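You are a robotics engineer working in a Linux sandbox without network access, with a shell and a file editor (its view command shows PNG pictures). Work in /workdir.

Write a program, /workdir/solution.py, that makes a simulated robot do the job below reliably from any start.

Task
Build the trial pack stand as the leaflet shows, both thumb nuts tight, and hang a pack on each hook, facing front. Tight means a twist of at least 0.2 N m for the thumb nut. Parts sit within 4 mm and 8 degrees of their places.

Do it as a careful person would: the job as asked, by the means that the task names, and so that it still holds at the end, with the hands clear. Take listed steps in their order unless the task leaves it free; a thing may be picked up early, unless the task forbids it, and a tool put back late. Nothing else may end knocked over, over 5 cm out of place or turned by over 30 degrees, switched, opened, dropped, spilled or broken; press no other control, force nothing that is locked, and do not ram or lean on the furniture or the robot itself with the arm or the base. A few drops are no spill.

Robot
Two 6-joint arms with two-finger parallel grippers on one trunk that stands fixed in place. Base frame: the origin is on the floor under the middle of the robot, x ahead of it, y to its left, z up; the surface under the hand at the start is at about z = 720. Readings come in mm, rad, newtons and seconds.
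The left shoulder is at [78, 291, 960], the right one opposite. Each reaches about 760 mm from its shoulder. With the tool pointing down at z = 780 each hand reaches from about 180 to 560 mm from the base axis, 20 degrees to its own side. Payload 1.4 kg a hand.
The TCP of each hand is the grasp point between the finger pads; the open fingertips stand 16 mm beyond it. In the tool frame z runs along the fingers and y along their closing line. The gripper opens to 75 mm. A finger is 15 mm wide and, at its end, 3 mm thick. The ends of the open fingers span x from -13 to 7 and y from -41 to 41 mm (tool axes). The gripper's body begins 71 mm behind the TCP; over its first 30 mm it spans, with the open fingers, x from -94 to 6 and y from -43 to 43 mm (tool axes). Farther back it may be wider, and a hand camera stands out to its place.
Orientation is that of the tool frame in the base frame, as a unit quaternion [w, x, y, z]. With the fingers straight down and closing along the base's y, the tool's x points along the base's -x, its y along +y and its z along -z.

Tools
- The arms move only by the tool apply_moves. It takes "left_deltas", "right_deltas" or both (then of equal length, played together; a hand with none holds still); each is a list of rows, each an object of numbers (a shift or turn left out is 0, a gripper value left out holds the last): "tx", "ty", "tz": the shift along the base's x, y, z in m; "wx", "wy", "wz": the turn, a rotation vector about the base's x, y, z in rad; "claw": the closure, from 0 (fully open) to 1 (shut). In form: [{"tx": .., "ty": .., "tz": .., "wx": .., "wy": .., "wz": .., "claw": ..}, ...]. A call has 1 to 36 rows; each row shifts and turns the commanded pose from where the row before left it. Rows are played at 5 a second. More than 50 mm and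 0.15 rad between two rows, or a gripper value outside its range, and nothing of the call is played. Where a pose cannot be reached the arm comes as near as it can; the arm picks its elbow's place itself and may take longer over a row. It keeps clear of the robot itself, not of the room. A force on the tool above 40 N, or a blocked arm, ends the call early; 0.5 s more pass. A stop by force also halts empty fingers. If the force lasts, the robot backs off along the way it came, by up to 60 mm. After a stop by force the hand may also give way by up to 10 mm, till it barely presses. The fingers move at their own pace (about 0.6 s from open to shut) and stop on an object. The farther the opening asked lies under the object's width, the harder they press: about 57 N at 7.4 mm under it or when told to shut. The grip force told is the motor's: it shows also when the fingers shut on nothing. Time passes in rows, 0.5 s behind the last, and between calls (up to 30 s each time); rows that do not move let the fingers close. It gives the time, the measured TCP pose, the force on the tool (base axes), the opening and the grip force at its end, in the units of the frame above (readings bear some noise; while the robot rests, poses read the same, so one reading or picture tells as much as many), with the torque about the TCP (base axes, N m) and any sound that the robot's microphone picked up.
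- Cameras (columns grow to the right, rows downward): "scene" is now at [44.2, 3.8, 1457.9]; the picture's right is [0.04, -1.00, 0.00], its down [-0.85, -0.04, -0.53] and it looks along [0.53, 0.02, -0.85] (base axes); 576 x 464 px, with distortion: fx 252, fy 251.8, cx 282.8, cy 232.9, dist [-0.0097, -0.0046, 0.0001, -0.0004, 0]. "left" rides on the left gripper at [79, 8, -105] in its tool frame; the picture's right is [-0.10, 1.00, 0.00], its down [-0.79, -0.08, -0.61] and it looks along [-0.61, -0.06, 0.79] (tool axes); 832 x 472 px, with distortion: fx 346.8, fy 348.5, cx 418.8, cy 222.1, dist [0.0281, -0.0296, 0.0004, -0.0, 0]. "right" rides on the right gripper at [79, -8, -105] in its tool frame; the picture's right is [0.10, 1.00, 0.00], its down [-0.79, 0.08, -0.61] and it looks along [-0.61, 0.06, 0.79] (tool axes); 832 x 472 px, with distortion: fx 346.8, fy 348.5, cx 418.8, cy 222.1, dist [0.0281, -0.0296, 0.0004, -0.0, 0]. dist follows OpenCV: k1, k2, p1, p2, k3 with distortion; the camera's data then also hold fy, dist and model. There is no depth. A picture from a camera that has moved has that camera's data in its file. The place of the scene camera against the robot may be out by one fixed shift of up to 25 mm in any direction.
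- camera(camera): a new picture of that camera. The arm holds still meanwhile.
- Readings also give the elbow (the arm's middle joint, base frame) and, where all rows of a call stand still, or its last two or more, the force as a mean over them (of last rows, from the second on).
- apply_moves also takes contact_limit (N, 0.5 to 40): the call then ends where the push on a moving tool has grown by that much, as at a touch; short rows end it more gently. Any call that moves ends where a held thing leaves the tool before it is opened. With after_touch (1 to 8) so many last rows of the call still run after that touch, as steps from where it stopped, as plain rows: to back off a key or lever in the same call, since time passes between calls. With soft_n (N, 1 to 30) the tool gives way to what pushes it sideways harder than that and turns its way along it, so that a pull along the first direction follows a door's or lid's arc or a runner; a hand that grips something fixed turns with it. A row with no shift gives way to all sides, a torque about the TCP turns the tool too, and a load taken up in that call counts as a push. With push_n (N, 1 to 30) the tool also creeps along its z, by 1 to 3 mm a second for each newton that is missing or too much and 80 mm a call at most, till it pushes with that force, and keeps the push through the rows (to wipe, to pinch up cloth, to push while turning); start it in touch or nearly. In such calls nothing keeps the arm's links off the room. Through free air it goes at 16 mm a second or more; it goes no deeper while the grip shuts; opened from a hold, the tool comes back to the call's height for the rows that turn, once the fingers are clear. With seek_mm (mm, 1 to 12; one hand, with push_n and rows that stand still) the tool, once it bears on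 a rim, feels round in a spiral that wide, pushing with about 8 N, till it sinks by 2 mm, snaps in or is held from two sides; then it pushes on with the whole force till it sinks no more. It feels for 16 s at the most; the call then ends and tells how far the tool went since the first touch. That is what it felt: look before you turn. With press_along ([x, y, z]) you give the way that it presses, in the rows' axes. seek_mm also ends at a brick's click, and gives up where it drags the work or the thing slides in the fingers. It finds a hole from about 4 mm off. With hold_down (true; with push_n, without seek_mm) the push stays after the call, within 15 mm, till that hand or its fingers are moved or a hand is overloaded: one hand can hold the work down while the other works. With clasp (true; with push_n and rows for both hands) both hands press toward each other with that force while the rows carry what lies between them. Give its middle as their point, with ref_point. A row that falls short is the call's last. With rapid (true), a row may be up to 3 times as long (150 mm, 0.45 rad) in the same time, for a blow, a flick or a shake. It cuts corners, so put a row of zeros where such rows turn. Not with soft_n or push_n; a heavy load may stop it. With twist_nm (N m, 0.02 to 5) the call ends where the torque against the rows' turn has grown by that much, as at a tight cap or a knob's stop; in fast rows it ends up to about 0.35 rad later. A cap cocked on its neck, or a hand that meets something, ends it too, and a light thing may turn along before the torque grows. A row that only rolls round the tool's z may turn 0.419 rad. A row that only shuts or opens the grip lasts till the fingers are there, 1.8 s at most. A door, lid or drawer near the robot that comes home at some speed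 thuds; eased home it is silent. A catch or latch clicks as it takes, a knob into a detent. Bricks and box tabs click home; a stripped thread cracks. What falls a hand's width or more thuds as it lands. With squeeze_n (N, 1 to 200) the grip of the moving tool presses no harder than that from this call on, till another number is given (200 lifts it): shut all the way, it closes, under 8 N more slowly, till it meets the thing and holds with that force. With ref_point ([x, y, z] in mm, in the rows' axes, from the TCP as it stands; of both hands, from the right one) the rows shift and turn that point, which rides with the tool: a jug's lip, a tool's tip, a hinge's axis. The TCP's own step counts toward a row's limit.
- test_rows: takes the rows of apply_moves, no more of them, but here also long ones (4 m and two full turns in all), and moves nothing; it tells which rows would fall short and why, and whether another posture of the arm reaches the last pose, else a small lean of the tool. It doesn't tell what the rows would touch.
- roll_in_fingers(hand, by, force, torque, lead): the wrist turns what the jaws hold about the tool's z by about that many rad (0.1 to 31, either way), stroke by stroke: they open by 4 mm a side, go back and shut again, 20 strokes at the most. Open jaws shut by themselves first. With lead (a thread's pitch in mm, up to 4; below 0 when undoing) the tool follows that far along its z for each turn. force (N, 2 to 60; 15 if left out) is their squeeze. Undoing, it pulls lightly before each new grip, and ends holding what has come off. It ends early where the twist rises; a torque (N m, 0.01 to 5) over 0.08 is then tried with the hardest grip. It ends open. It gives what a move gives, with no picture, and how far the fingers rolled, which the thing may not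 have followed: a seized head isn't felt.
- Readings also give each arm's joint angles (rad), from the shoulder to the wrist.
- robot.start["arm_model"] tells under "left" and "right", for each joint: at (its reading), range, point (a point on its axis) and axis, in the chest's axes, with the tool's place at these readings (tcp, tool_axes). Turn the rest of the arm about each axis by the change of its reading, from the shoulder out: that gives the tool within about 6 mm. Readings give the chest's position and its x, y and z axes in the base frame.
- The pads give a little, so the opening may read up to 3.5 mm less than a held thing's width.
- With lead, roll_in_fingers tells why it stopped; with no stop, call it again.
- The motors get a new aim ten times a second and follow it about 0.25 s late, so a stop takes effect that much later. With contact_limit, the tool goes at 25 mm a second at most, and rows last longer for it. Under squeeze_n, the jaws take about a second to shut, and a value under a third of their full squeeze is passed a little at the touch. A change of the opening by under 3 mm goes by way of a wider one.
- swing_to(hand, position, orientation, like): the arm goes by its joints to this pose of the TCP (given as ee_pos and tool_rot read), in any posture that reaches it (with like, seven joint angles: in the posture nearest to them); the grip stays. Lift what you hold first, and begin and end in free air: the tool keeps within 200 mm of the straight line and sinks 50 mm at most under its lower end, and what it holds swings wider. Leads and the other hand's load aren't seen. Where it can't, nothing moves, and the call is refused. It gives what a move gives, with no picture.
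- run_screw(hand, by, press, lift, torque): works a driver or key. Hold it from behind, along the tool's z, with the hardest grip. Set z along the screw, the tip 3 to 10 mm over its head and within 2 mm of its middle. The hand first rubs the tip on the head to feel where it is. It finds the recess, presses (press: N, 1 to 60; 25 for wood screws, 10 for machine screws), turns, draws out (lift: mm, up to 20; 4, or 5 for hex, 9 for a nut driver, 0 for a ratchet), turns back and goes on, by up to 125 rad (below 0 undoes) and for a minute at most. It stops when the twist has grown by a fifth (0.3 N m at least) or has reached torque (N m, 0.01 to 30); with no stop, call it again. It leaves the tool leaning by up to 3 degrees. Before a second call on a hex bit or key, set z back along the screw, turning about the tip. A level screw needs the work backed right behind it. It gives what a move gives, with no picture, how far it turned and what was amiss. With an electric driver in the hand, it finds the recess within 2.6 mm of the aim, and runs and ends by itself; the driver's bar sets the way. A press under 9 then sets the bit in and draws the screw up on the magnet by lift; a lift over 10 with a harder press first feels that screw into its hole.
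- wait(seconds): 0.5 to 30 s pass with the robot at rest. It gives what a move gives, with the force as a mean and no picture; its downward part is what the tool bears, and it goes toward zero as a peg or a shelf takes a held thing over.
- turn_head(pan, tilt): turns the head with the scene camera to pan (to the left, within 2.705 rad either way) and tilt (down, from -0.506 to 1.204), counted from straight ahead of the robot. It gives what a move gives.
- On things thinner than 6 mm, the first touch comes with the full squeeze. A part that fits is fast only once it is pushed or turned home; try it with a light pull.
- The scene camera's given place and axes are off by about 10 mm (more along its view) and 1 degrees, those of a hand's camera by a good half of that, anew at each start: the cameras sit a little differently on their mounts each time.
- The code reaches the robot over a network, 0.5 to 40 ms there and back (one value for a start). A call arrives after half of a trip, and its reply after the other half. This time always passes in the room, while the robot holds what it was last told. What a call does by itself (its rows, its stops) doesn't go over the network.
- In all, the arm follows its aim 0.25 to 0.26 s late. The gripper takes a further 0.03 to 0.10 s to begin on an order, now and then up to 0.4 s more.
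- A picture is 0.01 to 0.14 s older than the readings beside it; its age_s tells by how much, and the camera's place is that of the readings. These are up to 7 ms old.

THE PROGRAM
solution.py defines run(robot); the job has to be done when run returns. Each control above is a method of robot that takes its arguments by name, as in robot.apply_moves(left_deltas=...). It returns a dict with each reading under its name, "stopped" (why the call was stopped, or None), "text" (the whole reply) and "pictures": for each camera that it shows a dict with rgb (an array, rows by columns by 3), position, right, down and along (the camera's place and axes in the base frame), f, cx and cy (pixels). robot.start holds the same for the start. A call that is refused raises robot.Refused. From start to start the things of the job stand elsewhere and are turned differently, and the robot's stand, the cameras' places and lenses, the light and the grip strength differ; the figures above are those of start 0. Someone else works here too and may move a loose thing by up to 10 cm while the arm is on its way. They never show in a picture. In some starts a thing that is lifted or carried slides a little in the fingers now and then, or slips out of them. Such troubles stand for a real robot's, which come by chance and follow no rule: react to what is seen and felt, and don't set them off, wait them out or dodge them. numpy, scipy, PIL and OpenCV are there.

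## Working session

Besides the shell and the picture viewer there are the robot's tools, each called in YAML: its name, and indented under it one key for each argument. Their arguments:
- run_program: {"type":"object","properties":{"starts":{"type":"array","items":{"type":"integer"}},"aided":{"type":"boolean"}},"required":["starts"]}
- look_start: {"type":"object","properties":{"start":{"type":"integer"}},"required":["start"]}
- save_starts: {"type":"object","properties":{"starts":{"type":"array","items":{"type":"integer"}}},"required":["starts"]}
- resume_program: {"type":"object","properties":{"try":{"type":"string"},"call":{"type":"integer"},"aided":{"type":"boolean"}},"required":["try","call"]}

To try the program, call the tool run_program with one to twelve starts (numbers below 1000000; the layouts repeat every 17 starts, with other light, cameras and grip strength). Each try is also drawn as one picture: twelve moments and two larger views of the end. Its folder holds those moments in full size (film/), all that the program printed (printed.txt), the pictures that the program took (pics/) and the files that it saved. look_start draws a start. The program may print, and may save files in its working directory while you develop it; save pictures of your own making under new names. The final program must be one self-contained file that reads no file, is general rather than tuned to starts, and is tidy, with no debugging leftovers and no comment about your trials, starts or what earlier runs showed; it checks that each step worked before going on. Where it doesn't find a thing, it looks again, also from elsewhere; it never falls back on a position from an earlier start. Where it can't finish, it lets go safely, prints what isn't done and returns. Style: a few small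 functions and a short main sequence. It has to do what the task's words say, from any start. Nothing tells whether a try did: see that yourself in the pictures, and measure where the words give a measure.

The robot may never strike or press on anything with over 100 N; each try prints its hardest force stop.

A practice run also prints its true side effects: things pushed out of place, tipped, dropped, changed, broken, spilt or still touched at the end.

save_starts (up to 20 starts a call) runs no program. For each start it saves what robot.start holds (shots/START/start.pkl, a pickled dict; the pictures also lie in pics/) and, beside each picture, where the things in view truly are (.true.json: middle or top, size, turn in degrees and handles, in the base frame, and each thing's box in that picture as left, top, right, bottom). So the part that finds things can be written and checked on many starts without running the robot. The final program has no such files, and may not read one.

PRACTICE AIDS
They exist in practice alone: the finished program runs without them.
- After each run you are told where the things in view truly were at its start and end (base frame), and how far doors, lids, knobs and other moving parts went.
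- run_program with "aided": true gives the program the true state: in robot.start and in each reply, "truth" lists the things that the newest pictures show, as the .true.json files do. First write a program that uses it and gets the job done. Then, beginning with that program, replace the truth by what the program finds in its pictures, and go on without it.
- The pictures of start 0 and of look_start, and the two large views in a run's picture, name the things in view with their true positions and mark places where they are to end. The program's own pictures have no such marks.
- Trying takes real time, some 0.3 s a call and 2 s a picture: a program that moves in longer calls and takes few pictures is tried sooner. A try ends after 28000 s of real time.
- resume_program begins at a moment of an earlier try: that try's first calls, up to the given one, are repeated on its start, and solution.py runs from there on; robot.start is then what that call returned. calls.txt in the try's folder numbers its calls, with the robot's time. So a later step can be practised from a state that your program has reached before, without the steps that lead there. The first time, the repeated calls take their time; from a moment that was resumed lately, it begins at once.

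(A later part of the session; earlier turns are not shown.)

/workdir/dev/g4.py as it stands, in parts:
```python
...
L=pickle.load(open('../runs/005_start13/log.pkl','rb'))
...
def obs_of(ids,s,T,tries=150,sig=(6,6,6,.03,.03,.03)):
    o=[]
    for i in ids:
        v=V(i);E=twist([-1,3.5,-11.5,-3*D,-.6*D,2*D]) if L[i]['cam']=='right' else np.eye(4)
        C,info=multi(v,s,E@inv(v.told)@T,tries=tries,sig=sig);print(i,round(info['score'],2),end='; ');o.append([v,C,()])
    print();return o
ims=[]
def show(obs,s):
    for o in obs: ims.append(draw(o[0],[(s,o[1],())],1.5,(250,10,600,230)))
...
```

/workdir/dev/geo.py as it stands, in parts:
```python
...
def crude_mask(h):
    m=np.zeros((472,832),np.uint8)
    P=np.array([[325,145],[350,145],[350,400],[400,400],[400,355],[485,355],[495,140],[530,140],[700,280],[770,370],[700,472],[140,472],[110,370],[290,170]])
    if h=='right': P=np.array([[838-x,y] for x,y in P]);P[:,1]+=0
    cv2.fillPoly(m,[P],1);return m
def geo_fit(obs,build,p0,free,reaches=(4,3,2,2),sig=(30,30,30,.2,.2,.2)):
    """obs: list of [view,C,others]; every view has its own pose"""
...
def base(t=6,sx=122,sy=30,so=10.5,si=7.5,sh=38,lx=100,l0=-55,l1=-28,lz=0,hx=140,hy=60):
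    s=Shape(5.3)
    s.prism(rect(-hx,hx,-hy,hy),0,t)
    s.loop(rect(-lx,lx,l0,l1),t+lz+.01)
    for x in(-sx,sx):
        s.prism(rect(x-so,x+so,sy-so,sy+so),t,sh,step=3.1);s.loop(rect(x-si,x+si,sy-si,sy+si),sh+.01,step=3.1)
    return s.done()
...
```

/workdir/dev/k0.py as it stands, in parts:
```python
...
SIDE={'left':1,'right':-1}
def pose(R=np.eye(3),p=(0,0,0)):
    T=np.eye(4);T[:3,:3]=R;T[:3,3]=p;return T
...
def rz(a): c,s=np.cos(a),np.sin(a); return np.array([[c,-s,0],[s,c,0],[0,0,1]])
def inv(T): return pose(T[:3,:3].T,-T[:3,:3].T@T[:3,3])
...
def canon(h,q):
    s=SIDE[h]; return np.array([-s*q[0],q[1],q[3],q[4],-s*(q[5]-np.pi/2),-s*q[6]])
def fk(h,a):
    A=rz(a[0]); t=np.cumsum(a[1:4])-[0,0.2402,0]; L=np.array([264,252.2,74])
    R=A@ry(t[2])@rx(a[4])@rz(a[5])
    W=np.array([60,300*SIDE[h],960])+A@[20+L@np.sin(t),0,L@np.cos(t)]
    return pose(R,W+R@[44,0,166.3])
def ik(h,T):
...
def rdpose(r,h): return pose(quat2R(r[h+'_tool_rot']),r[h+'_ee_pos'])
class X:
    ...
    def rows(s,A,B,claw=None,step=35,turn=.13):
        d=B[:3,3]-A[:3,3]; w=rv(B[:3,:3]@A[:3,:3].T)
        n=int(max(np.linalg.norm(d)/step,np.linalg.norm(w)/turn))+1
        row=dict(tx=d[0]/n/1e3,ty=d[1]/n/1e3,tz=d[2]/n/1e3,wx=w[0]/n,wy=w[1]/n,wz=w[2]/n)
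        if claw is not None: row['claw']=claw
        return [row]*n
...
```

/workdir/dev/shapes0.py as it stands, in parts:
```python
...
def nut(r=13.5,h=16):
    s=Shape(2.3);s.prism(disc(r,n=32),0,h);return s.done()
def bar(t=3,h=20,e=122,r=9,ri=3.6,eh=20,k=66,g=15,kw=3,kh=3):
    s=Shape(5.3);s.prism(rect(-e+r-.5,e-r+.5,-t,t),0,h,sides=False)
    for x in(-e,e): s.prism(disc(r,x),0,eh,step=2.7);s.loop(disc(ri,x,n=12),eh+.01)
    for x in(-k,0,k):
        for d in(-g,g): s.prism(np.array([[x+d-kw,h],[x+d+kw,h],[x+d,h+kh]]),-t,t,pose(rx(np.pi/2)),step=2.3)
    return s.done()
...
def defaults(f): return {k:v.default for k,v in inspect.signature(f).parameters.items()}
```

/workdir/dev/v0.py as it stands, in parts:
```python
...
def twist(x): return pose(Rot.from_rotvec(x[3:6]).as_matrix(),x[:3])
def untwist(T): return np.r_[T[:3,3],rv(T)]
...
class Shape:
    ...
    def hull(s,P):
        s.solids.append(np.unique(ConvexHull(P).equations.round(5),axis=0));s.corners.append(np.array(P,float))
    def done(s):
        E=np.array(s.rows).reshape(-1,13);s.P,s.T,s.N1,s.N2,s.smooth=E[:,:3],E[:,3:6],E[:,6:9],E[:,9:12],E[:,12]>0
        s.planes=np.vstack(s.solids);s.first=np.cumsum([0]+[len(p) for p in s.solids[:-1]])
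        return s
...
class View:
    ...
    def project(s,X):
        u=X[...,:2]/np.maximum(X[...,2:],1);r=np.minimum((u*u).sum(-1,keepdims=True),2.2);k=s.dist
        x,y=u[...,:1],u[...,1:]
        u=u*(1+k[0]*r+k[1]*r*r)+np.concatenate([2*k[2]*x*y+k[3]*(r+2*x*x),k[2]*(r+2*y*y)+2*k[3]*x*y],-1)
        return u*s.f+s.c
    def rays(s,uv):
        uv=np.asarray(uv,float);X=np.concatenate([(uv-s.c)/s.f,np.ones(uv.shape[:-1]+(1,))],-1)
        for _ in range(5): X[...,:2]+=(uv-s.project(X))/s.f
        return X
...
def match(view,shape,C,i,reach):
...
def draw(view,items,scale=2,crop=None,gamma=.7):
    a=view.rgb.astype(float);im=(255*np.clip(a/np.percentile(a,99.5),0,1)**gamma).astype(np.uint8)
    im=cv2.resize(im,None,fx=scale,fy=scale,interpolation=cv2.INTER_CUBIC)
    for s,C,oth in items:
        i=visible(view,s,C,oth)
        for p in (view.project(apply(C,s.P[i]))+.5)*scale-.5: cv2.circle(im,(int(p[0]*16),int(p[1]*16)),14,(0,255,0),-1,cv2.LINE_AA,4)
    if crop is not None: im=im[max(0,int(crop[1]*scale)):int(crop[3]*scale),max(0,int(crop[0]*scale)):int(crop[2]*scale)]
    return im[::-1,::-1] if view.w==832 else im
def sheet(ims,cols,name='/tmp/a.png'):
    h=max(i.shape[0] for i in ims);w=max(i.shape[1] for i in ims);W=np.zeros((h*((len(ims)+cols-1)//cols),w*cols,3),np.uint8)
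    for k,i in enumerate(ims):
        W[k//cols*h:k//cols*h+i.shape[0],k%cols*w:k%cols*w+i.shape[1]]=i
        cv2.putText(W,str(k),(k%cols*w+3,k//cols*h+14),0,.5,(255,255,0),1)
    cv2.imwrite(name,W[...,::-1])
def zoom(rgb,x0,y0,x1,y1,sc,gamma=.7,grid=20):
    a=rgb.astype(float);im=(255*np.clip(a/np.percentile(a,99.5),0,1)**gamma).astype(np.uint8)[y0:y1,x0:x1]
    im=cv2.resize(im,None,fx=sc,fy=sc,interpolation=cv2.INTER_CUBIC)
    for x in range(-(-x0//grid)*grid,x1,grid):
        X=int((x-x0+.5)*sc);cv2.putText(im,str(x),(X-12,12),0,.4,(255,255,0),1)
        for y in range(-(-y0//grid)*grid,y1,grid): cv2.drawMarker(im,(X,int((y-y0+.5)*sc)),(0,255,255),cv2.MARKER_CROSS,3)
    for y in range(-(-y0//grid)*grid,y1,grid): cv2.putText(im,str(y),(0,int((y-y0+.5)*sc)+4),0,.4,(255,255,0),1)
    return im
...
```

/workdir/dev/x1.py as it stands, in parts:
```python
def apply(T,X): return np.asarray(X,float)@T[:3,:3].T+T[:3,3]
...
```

View /tmp/a.png

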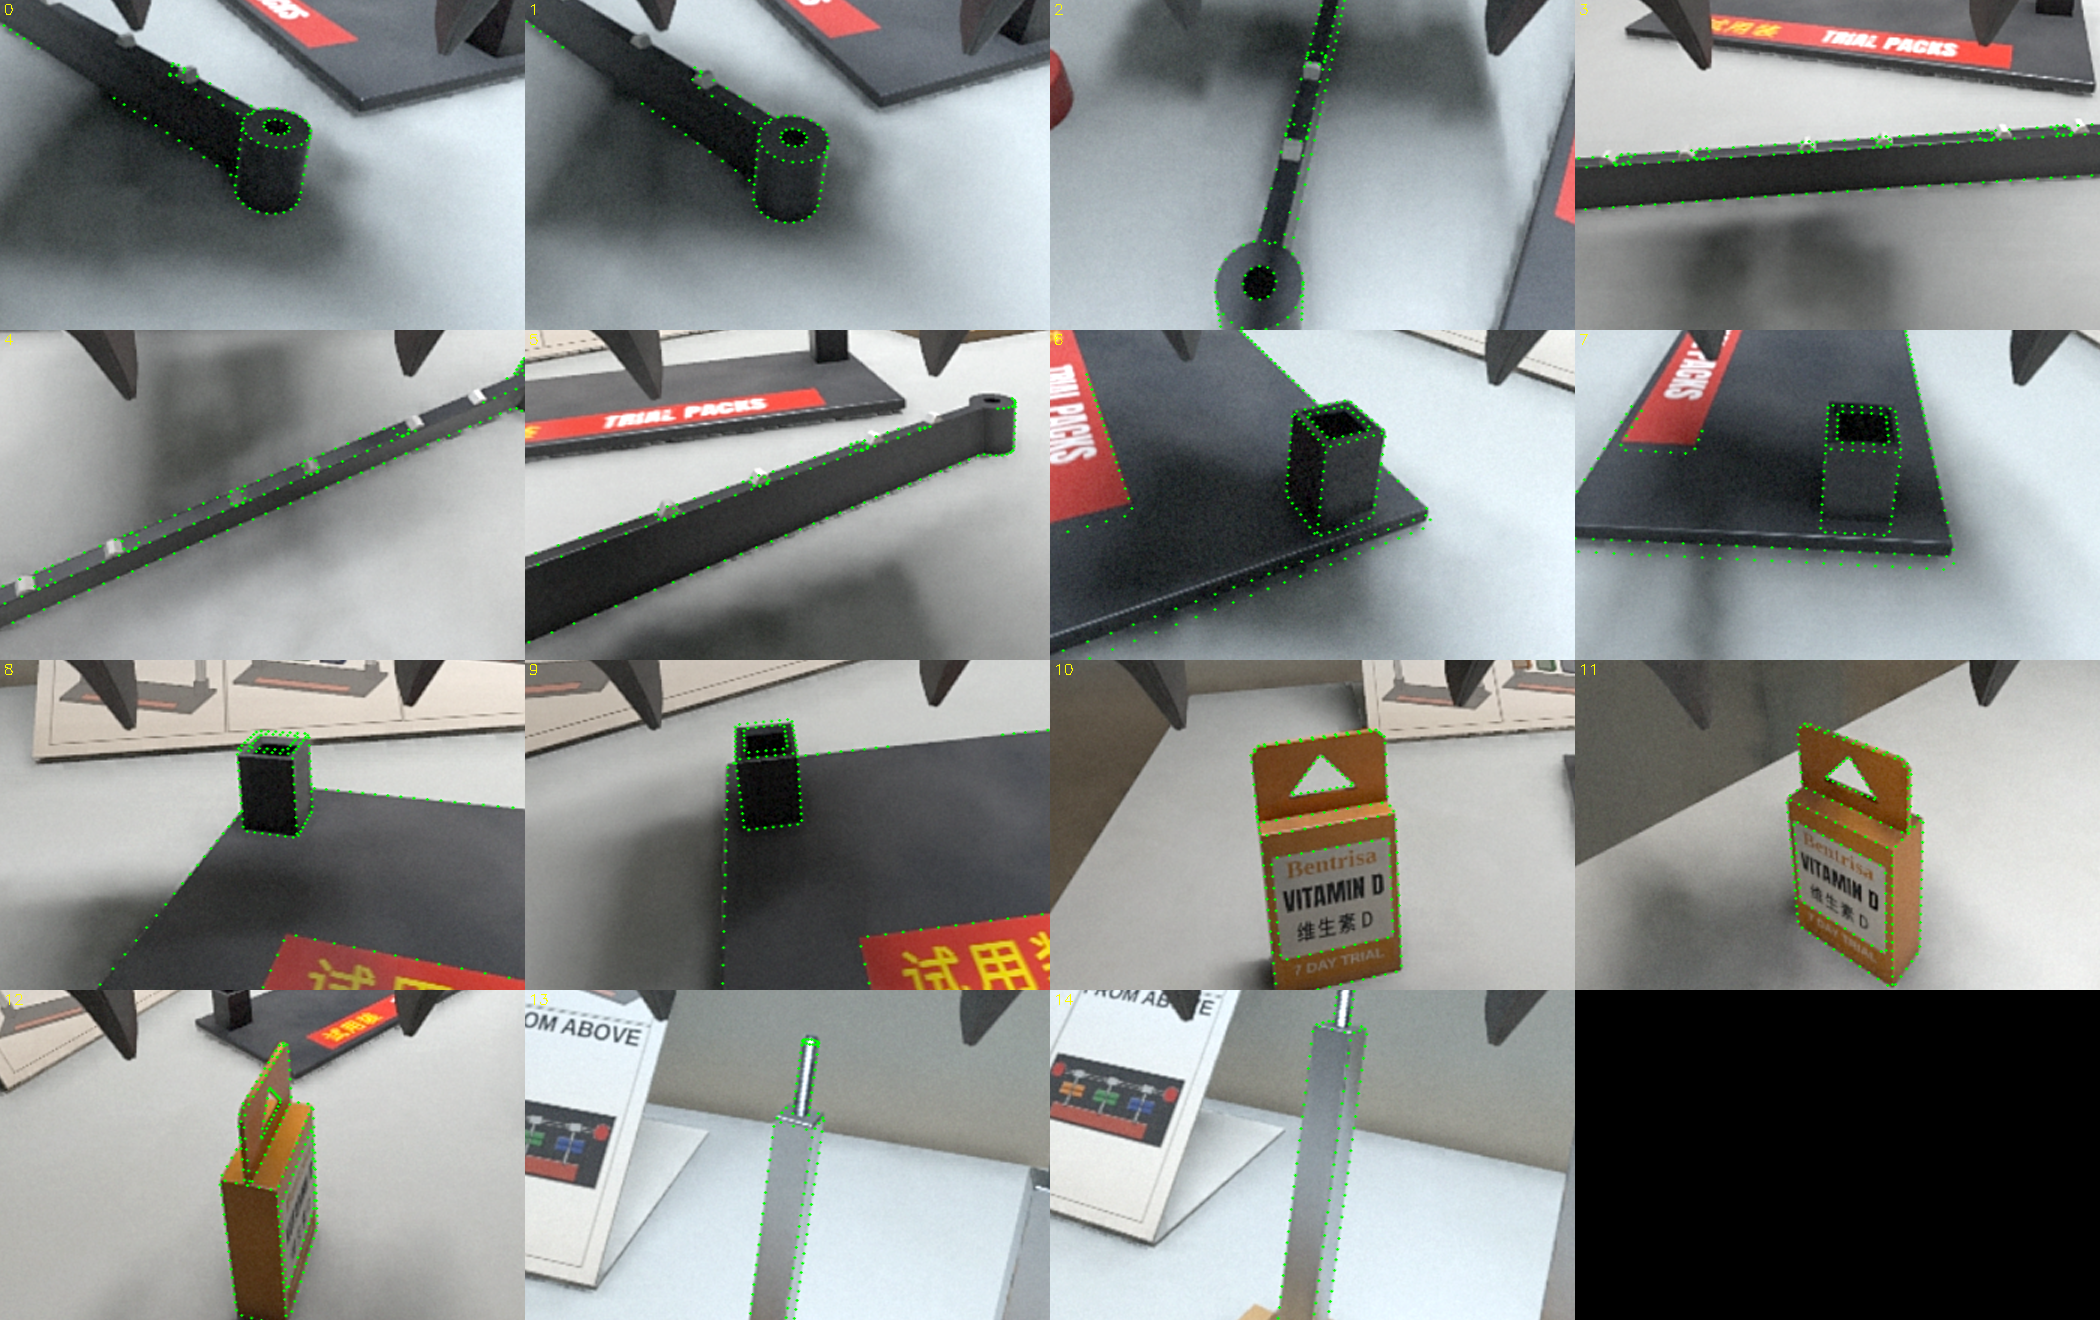

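```bash
cd /workdir/dev; cat > g5.py <<'E'
exec(open('g4.py').read().split("ob=obs_of([26")[0])
p={**defaults(bar),'k':70.5,'g':14.5}
ob=obs_of([26,27,28,31,32,33],bar(**p),pose(rz(-92*D),[397,107,720]))
p=geo_fit(ob,bar,p,['t','h','r','ri','eh','k','g'],(5,5,4,4,3,2,2));show(ob[2:5],bar(**p))
p={**defaults(base),'sh':36,'l1':-28.5,'lx':100.3}
ob=obs_of([29,30,34,35],base(**p),pose(rz(-114*D),[553,88,720]))
p=geo_fit(ob,base,p,['t','sh','sy','so','si','lx','l0','l1'],(5,5,4,4,3,2,2));show(ob[:2],base(**p))
ob=obs_of([23,24,25],nut(),pose(rz(-114*D),[297,-110,720]))
p=geo_fit(ob,nut,defaults(nut),['r'],(5,5,4,4,3,2,2));show(ob[:2],nut(**p))
ims.append(zoom(L[14]['pic']['rgb'],330,100,440,170,4.7,grid=1000)[::-1,::-1])
sheet(ims,4)
# triangulate finger corners from two openings
v=View(L[6]['pic'])
for n,a,b in[('tip',(302,192.5),(382.5,199)),('knee',(256,243),(359,244)),('up',(131,338),(270,344)),('crease',(203,365),(346,374))]:
    ra,rb=v.rays(a),v.rays(b);T=inv(rdpose(L[6]['read'],'right'))@v.told;da,db=T[:3,:3]@ra,T[:3,:3]@rb
    s=np.linalg.lstsq(np.c_[da,-db],[0,-30,0],rcond=None)[0];print(n,T[:3,3]+da*s[0],s)
for n,a,b in[('tip',(508,208.5),(430,203)),('knee',(544,258),(452,252)),('up',(671,391),(544,386)),('corner',(689.5,426),(552,420)),('crease',(582,387),(450,379)),('inner',(603,423),(461,416))]:
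    ra,rb=v.rays(a),v.rays(b);T=inv(rdpose(L[6]['read'],'right'))@v.told;da,db=T[:3,:3]@ra,T[:3,:3]@rb
    s=np.linalg.lstsq(np.c_[da,-db],[0,30,0],rcond=None)[0];print(n,T[:3,3]+da*s[0],s)
E
python3 g5.py
```

```text
26 0.54; 27 0.52; 28 0.61; 31 0.69; 32 0.67; 33 0.6; 
t=2.71(0.04) h=19.74(0.13) r=8.89(0.04) ri=3.45(0.06) eh=19.89(0.13) k=73.02(0.12) g=14.52(0.07) rms 0.35
29 0.6; 30 0.65; 34 0.73; 35 0.66; 
t=5.19(0.14) sh=34.99(0.17) sy=30.33(0.12) so=10.77(0.05) si=7.23(0.17) lx=99.97(0.21) l0=-55.21(0.09) l1=-28.84(0.10) rms 0.28
23 0.47; 24 0.66; 25 0.79; 
r=14.06(0.29) rms 0.31
tip [  4.67 -44.64   3.3 ] [129.96 131.74]
knee [  7.55 -49.2  -28.93] [102.44 104.32]
up [  6.6  -64.76 -61.08] [76.67 78.54]
crease [  6.42 -46.86 -66.27] [73.72 75.3 ]
tip [ 5.64 33.37  1.89] [132.86 131.1 ]
knee [  5.48  39.72 -24.47] [112.48 110.7 ]
up [  5.6   57.15 -66.73] [80.   78.17]
corner [  6.27  56.34 -74.65] [73.28 71.64]
crease [  5.74  35.88 -66.78] [78.62 76.96]
inner [  5.6   37.61 -74.24] [72.91 71.23]
```

View /tmp/a.png

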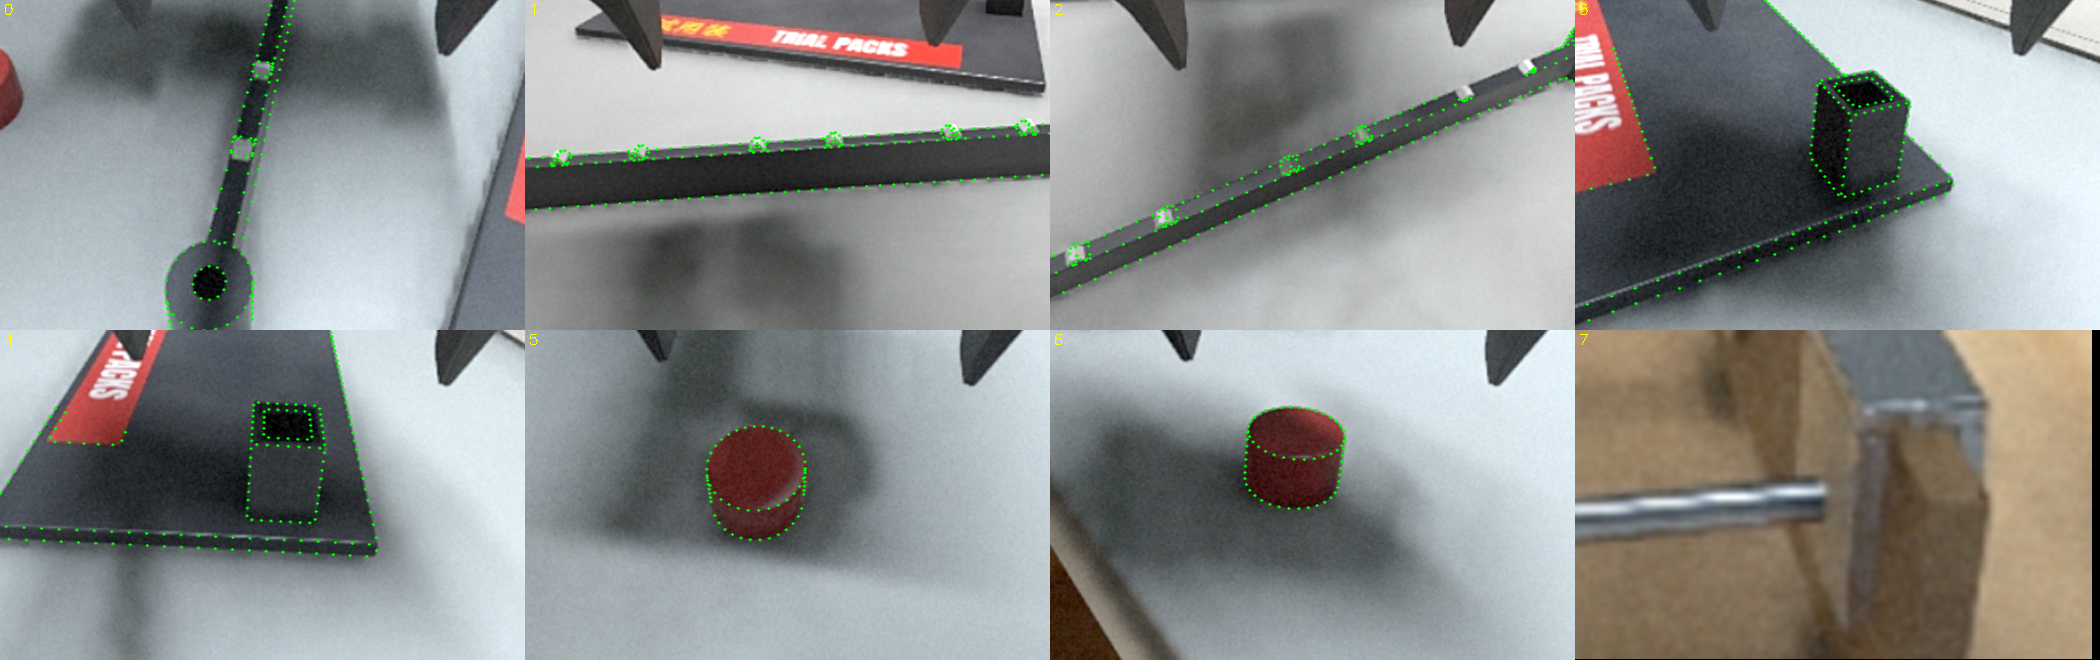

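```bash
cd /workdir/dev; cat > g6.py <<'E'
from shapes0 import *
from scipy.optimize import least_squares
L=pickle.load(open('../runs/005_start13/log.pkl','rb'))
ZO=np.array([14,0,-14,-20,-35,-48,-56.])
ZI=np.array([14,6,-2,-15,-30.])
def finger(yo,xi,yi,zt):
    s=Shape(2.1);up=np.array([1.,0,0])
    O=np.c_[np.full(len(ZO),6.),yo,ZO];I=np.c_[xi,yi,ZI]
    for P in(O,I):
        for a,b in zip(P[:-1],P[1:]):
            k=5
            for t in(np.arange(k)+.5)/k: s.rows.append(np.r_[a+t*(b-a),(b-a)/np.linalg.norm(b-a),up,up,0])
    for y in(.9,1.4,1.9): s.rows.append(np.r_[6,y,zt,0,1,0,up,up,0])
    s.hull(np.array([[-500,0,0],[-501,0,0],[-500,1,0],[-500,0,1.]]))
    return s.done()
nO,nI=len(ZO),len(ZI)
def unpack(g): 
    return [finger(g[k*nO:(k+1)*nO],g[2*nO:2*nO+nI],g[2*nO+nI:2*nO+2*nI],g[-1]) for k in(0,1)]
def place(h,k,w):
    sg=SIDE[h]*(1 if k==0 else -1);return pose(np.diag([1.,sg,1]),[0,sg*w/2,0])
g=np.r_[[2.5,5.5,8,10,17,23,26],[2.5,5.5,8,10,17,23,26],[2,-7,-15,-30,-48],np.zeros(nI),14.]
obs=[(l['cam'],View(l['pic']),l['read'][l['cam']+'_width']) for l in L if l['tag']=='fingers' and l['read'][l['cam']+'_width']>5]
M={h:inv(rdpose(l['read'],h))@View(l['pic']).told for l in L for h in SIDE if l['cam']==h and l['tag']=='fingers'}
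C={}
for h in SIDE:
    best=[];rng=np.random.default_rng(0);F=unpack(g)
    for t in range(40):
        x,info=fit(lambda x:[(v,F[k],inv(M[h])@twist(x)@place(h,k,w),()) for hh,v,w in obs if hh==h for k in(0,1)],[10,10,10,.01,.01,.01],(20,12,8,5,3),x=np.r_[rng.normal(size=3)*6,0,0,0])
        best.append((info['score'],x))
    sc,x=max(best,key=lambda b:b[0]);print(h,sc,x);C[h]=x
z=np.r_[C['left'],C['right'],g];g0=g.copy()
for reach in(8,6,4,3,2,2):
    F=unpack(z[12:]);Ms=[]
    def CC(z,h,k,w): return inv(M[h])@twist(z[:6] if h=='left' else z[6:12])@place(h,k,w)
    for h,v,w in obs:
        for k in(0,1):
            c=CC(z,h,k,w);uv=v.project(apply(c,F[k].P));i=np.flatnonzero(uv[:,1]<405);Ms.append((h,v,w,k,i)+match(v,F[k],c,i,reach))
    def f(z):
        F=unpack(z[12:]);return np.concatenate([((v.project(apply(CC(z,h,k,w),F[k].P[i]))-q)*n).sum(1)*np.sqrt(w0) for h,v,w,k,i,q,n,w0 in Ms]+[(z[12:]-g0)/np.r_[np.full(2*nO+nI,8),np.full(nI,.5),.1]*.3,z[3:6]/.01*.3,z[9:12]/.01*.3])
    r=least_squares(f,z,loss='cauchy',f_scale=reach/4,x_scale='jac',max_nfev=10);z=r.x
print(np.median(np.abs(r.fun)),z[:12].reshape(2,6)/[1,1,1,D,D,D]);g=z[12:];print(g[:nO],g[nO:2*nO],g[2*nO:2*nO+nI],g[2*nO+nI:])
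F=unpack(g)
sheet([draw(v,[(F[k],CC(z,h,k,w),()) for k in(0,1)],1.5,(100,150,740,472)) for h,v,w in [obs[i] for i in(0,4,5,9)]],2)
out=[]
for s in range(17):
    d=pickle.load(open(f'../shots/{s}/start.pkl','rb'))
    for h in SIDE:
        v=View(d['pictures'][h]);Mh=inv(rdpose(d,h))@v.told;rng=np.random.default_rng(0);best=[];v.mask=np.zeros((472,832),np.uint8);v.mask[410:]=1
        for t in range(25):
            x,info=fit(lambda x:[(v,F[k],inv(Mh)@twist(x)@place(h,k,d[h+'_width']),()) for k in(0,1)],[10,10,10,.01,.01,.01],(20,12,8,5,3,2),x=np.r_[rng.normal(size=3)*5,0,0,0])
            best.append((info['score'],x))
        sc,x=max(best,key=lambda b:b[0]);out.append(np.r_[sc,untwist(inv(Mh)@inv(twist(x))@Mh)[:3],x[:3],x[3:]/D])
out=np.array(out)
for k in(0,1): print(out[k::2].mean(0),out[k::2].std(0),out[k::2,0].min())
E
python3 g6.py
```

```text
left 0.5997724592814828 [-5.11  0.18  3.27  0.    0.    0.  ]
right 0.5601664241790413 [ -1.41  -4.7  -10.72  -0.    -0.    -0.  ]
0.10385447128972208 [[ -4.59   0.18   2.92   0.29   0.09   0.41]
 [ -0.89  -4.78 -11.    -0.06  -0.34  -0.16]]
[ 2.57  5.05  7.65 10.24 16.49 21.98 24.03] [ 2.58  5.11  7.74 10.32 16.61 22.09 25.37] [ -5.76 -12.07 -18.83 -31.18 -44.36] [ 0.09 -0.03  0.    0.9   1.8  13.52]
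[ 0.86 -0.73  0.84  0.71  1.18  0.63  0.06  0.1   0.09  0.01] [0.06 3.52 3.17 5.59 4.47 3.56 4.6  0.3  0.14 0.18] 0.7362797582448627
[ 0.89  1.14  0.31  2.42  1.65 -1.38 -1.7   0.02  0.03  0.04] [0.05 3.3  3.54 5.5  4.26 3.34 5.07 0.32 0.2  0.19] 0.7994178766094323
```

View /tmp/a.png

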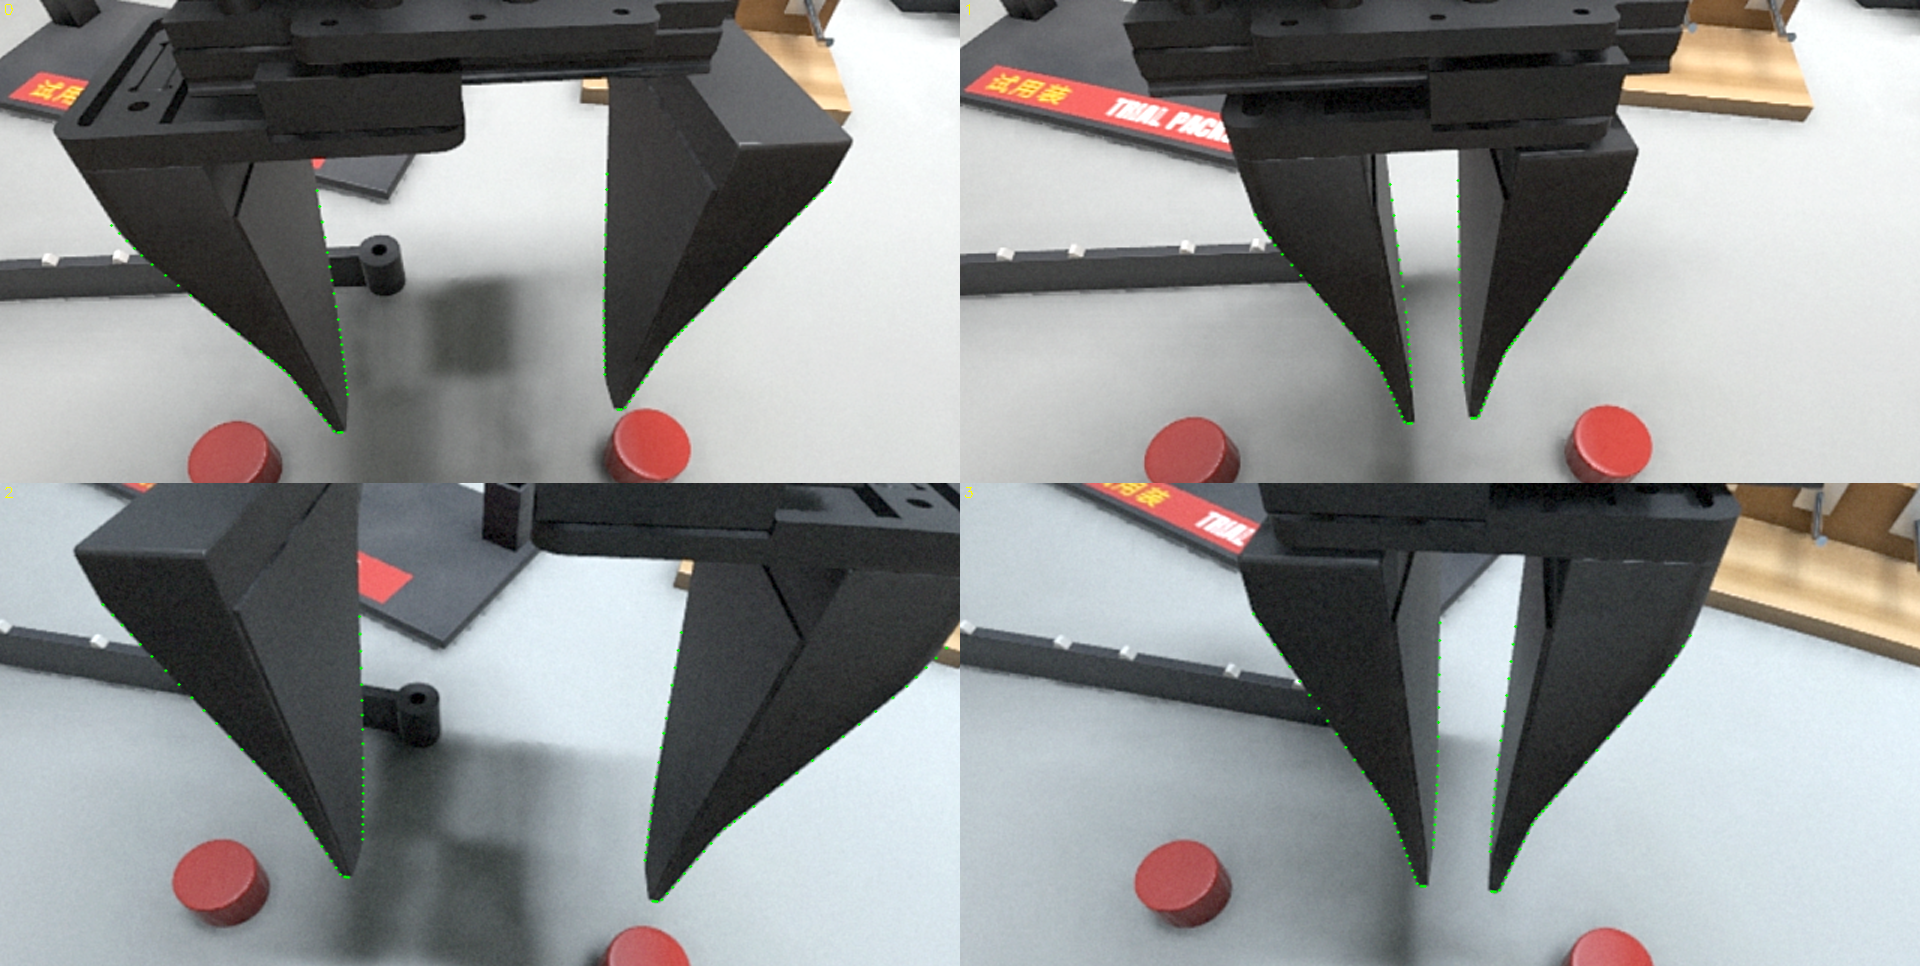

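```bash
cd /workdir/dev; cat > g7.py <<'E'
from shapes0 import *
from scipy.optimize import least_squares
G=pickle.load(open('g1.pkl','rb'))
s=base(t=5,sx=122,sy=30,so=10.6,si=7.4,sh=35,lx=100,l0=-55.1,l1=-28.8,lz=.3)
def grav(a):
    t=np.cumsum(a[1:4])-[0,0.2402,0];s=np.sin(t);ph=t[2];z=np.sin(ph)*np.cos(a[4])
    return np.array([0,s[0]*.264*2.6+s[1]*.252*1.6+s[2]*.074*1.0+z*.06,s[1]*.252*1.6+s[2]*.074+z*.06,s[2]*.074+z*.06,np.cos(ph)*np.sin(a[4])*.06,0])*9.81
k=0;out=[]
for run in('004_start8','004_start1'):
  L=pickle.load(open(f'../runs/{run}/log.pkl','rb'))
  for h in SIDE:
    ls=[l for l in L if l['cam']==h and l['tag']=='base'];g=[]
    Ms=np.array([untwist(inv(rdpose(l['read'],h))@View(l['pic']).told) for l in ls]);M=twist(Ms.mean(0))
    Mq=np.array([untwist(inv(fk(h,canon(h,l['read'][h+'_joint angles'])))@View(l['pic']).told) for l in ls])
    print(run,h,'mount',Ms.mean(0)/[1,1,1,1,1,1],'sd',Ms.std(0)/[1,1,1,D,D,D],'byjoints',Mq.std(0)/[1,1,1,D,D,D])
    E=np.array([ik(h,l['cmd'][h])-ik(h,View(l['pic']).told@inv(M)) for l in ls])/D
    dA=np.sign(np.diff([ik(h,l['cmd'][h]) for l in ls],axis=0));dA=np.vstack([dA[:1]*0,dA])
    print('  bias',E.mean(0),'dead',(E*dA)[1:].mean(0),'rest',(E-E.mean(0)-dA*(E*dA)[1:].mean(0))[1:].std(0))
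    for l,sg in zip(ls,dA):
        e=G[k];k+=1;v=View(l['pic']);v.mask=crude_mask(h)
        x,info=fit(lambda x:[(v,s,e[0]@twist(x),())],[9,9,9,.1,.1,.1],(4,3,2,2))
        if info['score']>.6: g.append((e[0]@twist(x),ik(h,v.told@inv(M)),np.linalg.cholesky(np.linalg.inv(np.linalg.inv(info['H'])*.25+np.diag([.1**2]*3+[5e-4**2]*3))).T,sg))
    B=e[5]
    for mode in(0,1,2):
      def f(x,show=False):
        r=[]
        for C,a,Hh,sg in g:
            T=fk(h,a+x[:6]+(mode>0)*x[15:21]*grav(a)+(mode>1)*x[21:27]*sg)@M@twist(x[6:12]);Bx=B@twist([x[12],x[13],0,0,0,x[14]])
            d=untwist(inv(C)@inv(T)@Bx)
            r.append(d/[1,1,1,D,D,D] if show else Hh@d)
        if show: return np.array(r)
        return np.r_[np.ravel(r),x[:6]/.04,x[6:9]/5,x[9:12]/.01,x[12:14]/.5,x[14]/.005,x[15:21]/.02,x[21:]/.01]
      r=least_squares(f,np.zeros(27),loss='soft_l1',x_scale='jac');x=r.x
      print('  off',x[:6]/D,'k',x[15:21]/D,'bl',x[21:]/D,'cost',round(r.cost),'res',1.48*np.median(np.abs(f(x,1)),0))
E
python3 g7.py
```

```text
004_start8 left mount [  79.14    7.54 -105.04   -0.5    -0.55    1.6 ] sd [0.32 0.3  0.18 0.06 0.07 0.06] byjoints [0.37 0.36 0.27 0.08 0.07 0.07]
  bias [-0.05  0.09 -0.12  0.18  0.06  0.21] dead [0.02 0.11 0.06 0.15 0.34 0.23] rest [0.18 0.35 0.55 0.35 0.13 0.22]
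  off [-0.47 -0.35  2.12  0.84 -0.38  1.16] k [0. 0. 0. 0. 0. 0.] bl [0. 0. 0. 0. 0. 0.] cost 379 res [0.95 0.85 0.72 0.82 0.17 0.14]
  off [-0.18  0.38 -1.03  1.9  -0.47  1.5 ] k [ 0.   -0.03  0.33  0.66  0.4   0.  ] bl [0. 0. 0. 0. 0. 0.] cost 294 res [0.98 0.68 0.71 0.4  0.17 0.15]
  off [-0.12  0.31 -1.22  1.88 -0.48  1.66] k [-0.   -0.01  0.35  0.7  -0.04  0.  ] bl [-0.01 -0.09 -0.03  0.   -0.05 -0.17] cost 281 res [0.85 0.82 0.55 0.36 0.17 0.12]
004_start8 right mount [  79.16   -7.72 -105.72   -0.53   -0.48    1.41] sd [0.22 0.18 0.18 0.07 0.06 0.05] byjoints [0.22 0.23 0.23 0.06 0.04 0.05]
  bias [ 0.    0.07  0.3  -0.31 -0.06  0.28] dead [0.08 0.24 0.12 0.18 0.34 0.3 ] rest [0.15 0.37 0.72 0.48 0.18 0.17]
  off [-0.73  1.13  0.13  0.55 -0.56 -0.89] k [0. 0. 0. 0. 0. 0.] bl [0. 0. 0. 0. 0. 0.] cost 337 res [0.89 0.72 1.1  0.59 0.31 0.26]
  off [-0.71  1.89 -2.73  1.75 -0.42 -0.76] k [-0.   -0.09  0.35  0.19  1.63  0.  ] bl [0. 0. 0. 0. 0. 0.] cost 220 res [0.46 0.44 0.67 0.35 0.27 0.18]
  off [-0.71  1.69 -3.35  1.55 -0.47 -0.83] k [ 0.   -0.06  0.53  0.17  1.58  0.  ] bl [-0.   -0.06  0.    0.04  0.01  0.11] cost 203 res [0.49 0.51 0.66 0.36 0.3  0.18]
004_start1 left mount [  79.12    7.51 -105.11   -0.5    -0.55    1.6 ] sd [0.27 0.34 0.11 0.07 0.06 0.05] byjoints [0.44 0.35 0.21 0.07 0.03 0.07]
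  bias [ 0.08  0.07 -0.   -0.01  0.04  0.38] dead [0.05 0.16 0.1  0.18 0.29 0.41] rest [0.14 0.14 0.3  0.2  0.16 0.19]
  off [0.41 0.44 0.73 0.58 0.79 5.52] k [0. 0. 0. 0. 0. 0.] bl [0. 0. 0. 0. 0. 0.] cost 315 res [0.92 0.78 1.01 0.8  0.38 0.16]
  off [ 0.54  1.02 -2.2   1.2   0.67  5.89] k [-0.   -0.06  0.43  0.3   0.5   0.  ] bl [0. 0. 0. 0. 0. 0.] cost 219 res [1.03 0.52 0.95 0.4  0.27 0.17]
  off [ 0.53  0.63 -2.25  1.42  0.71  6.1 ] k [-0.   -0.01  0.43  0.55  0.82 -0.  ] bl [-0.06 -0.04 -0.01  0.02 -0.04 -0.05] cost 195 res [0.73 0.46 0.96 0.49 0.31 0.16]
004_start1 right mount [  79.06   -7.66 -105.65   -0.53   -0.48    1.42] sd [0.25 0.16 0.2  0.06 0.06 0.04] byjoints [0.25 0.22 0.29 0.07 0.05 0.06]
  bias [-0.1   0.31 -0.29 -0.05 -0.03  0.07] dead [-0.01  0.14  0.05  0.11  0.24  0.09] rest [0.12 0.2  0.35 0.34 0.19 0.13]
  off [ 0.05  0.63  0.51 -1.36  0.8   1.74] k [0. 0. 0. 0. 0. 0.] bl [0. 0. 0. 0. 0. 0.] cost 280 res [0.49 0.66 0.78 0.7  0.21 0.17]
  off [-0.01  0.81  1.23 -1.02  0.83  1.67] k [ 0.   -0.02 -0.33  0.77  0.51  0.  ] bl [0. 0. 0. 0. 0. 0.] cost 264 res [0.56 0.65 0.72 0.59 0.28 0.16]
  off [ 0.02  0.49  0.81 -1.07  0.8   1.5 ] k [-0.    0.02 -0.18  0.77  0.66 -0.  ] bl [ 0.01 -0.05 -0.01  0.04  0.    0.16] cost 241 res [0.49 0.72 0.59 0.72 0.22 0.14]
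```

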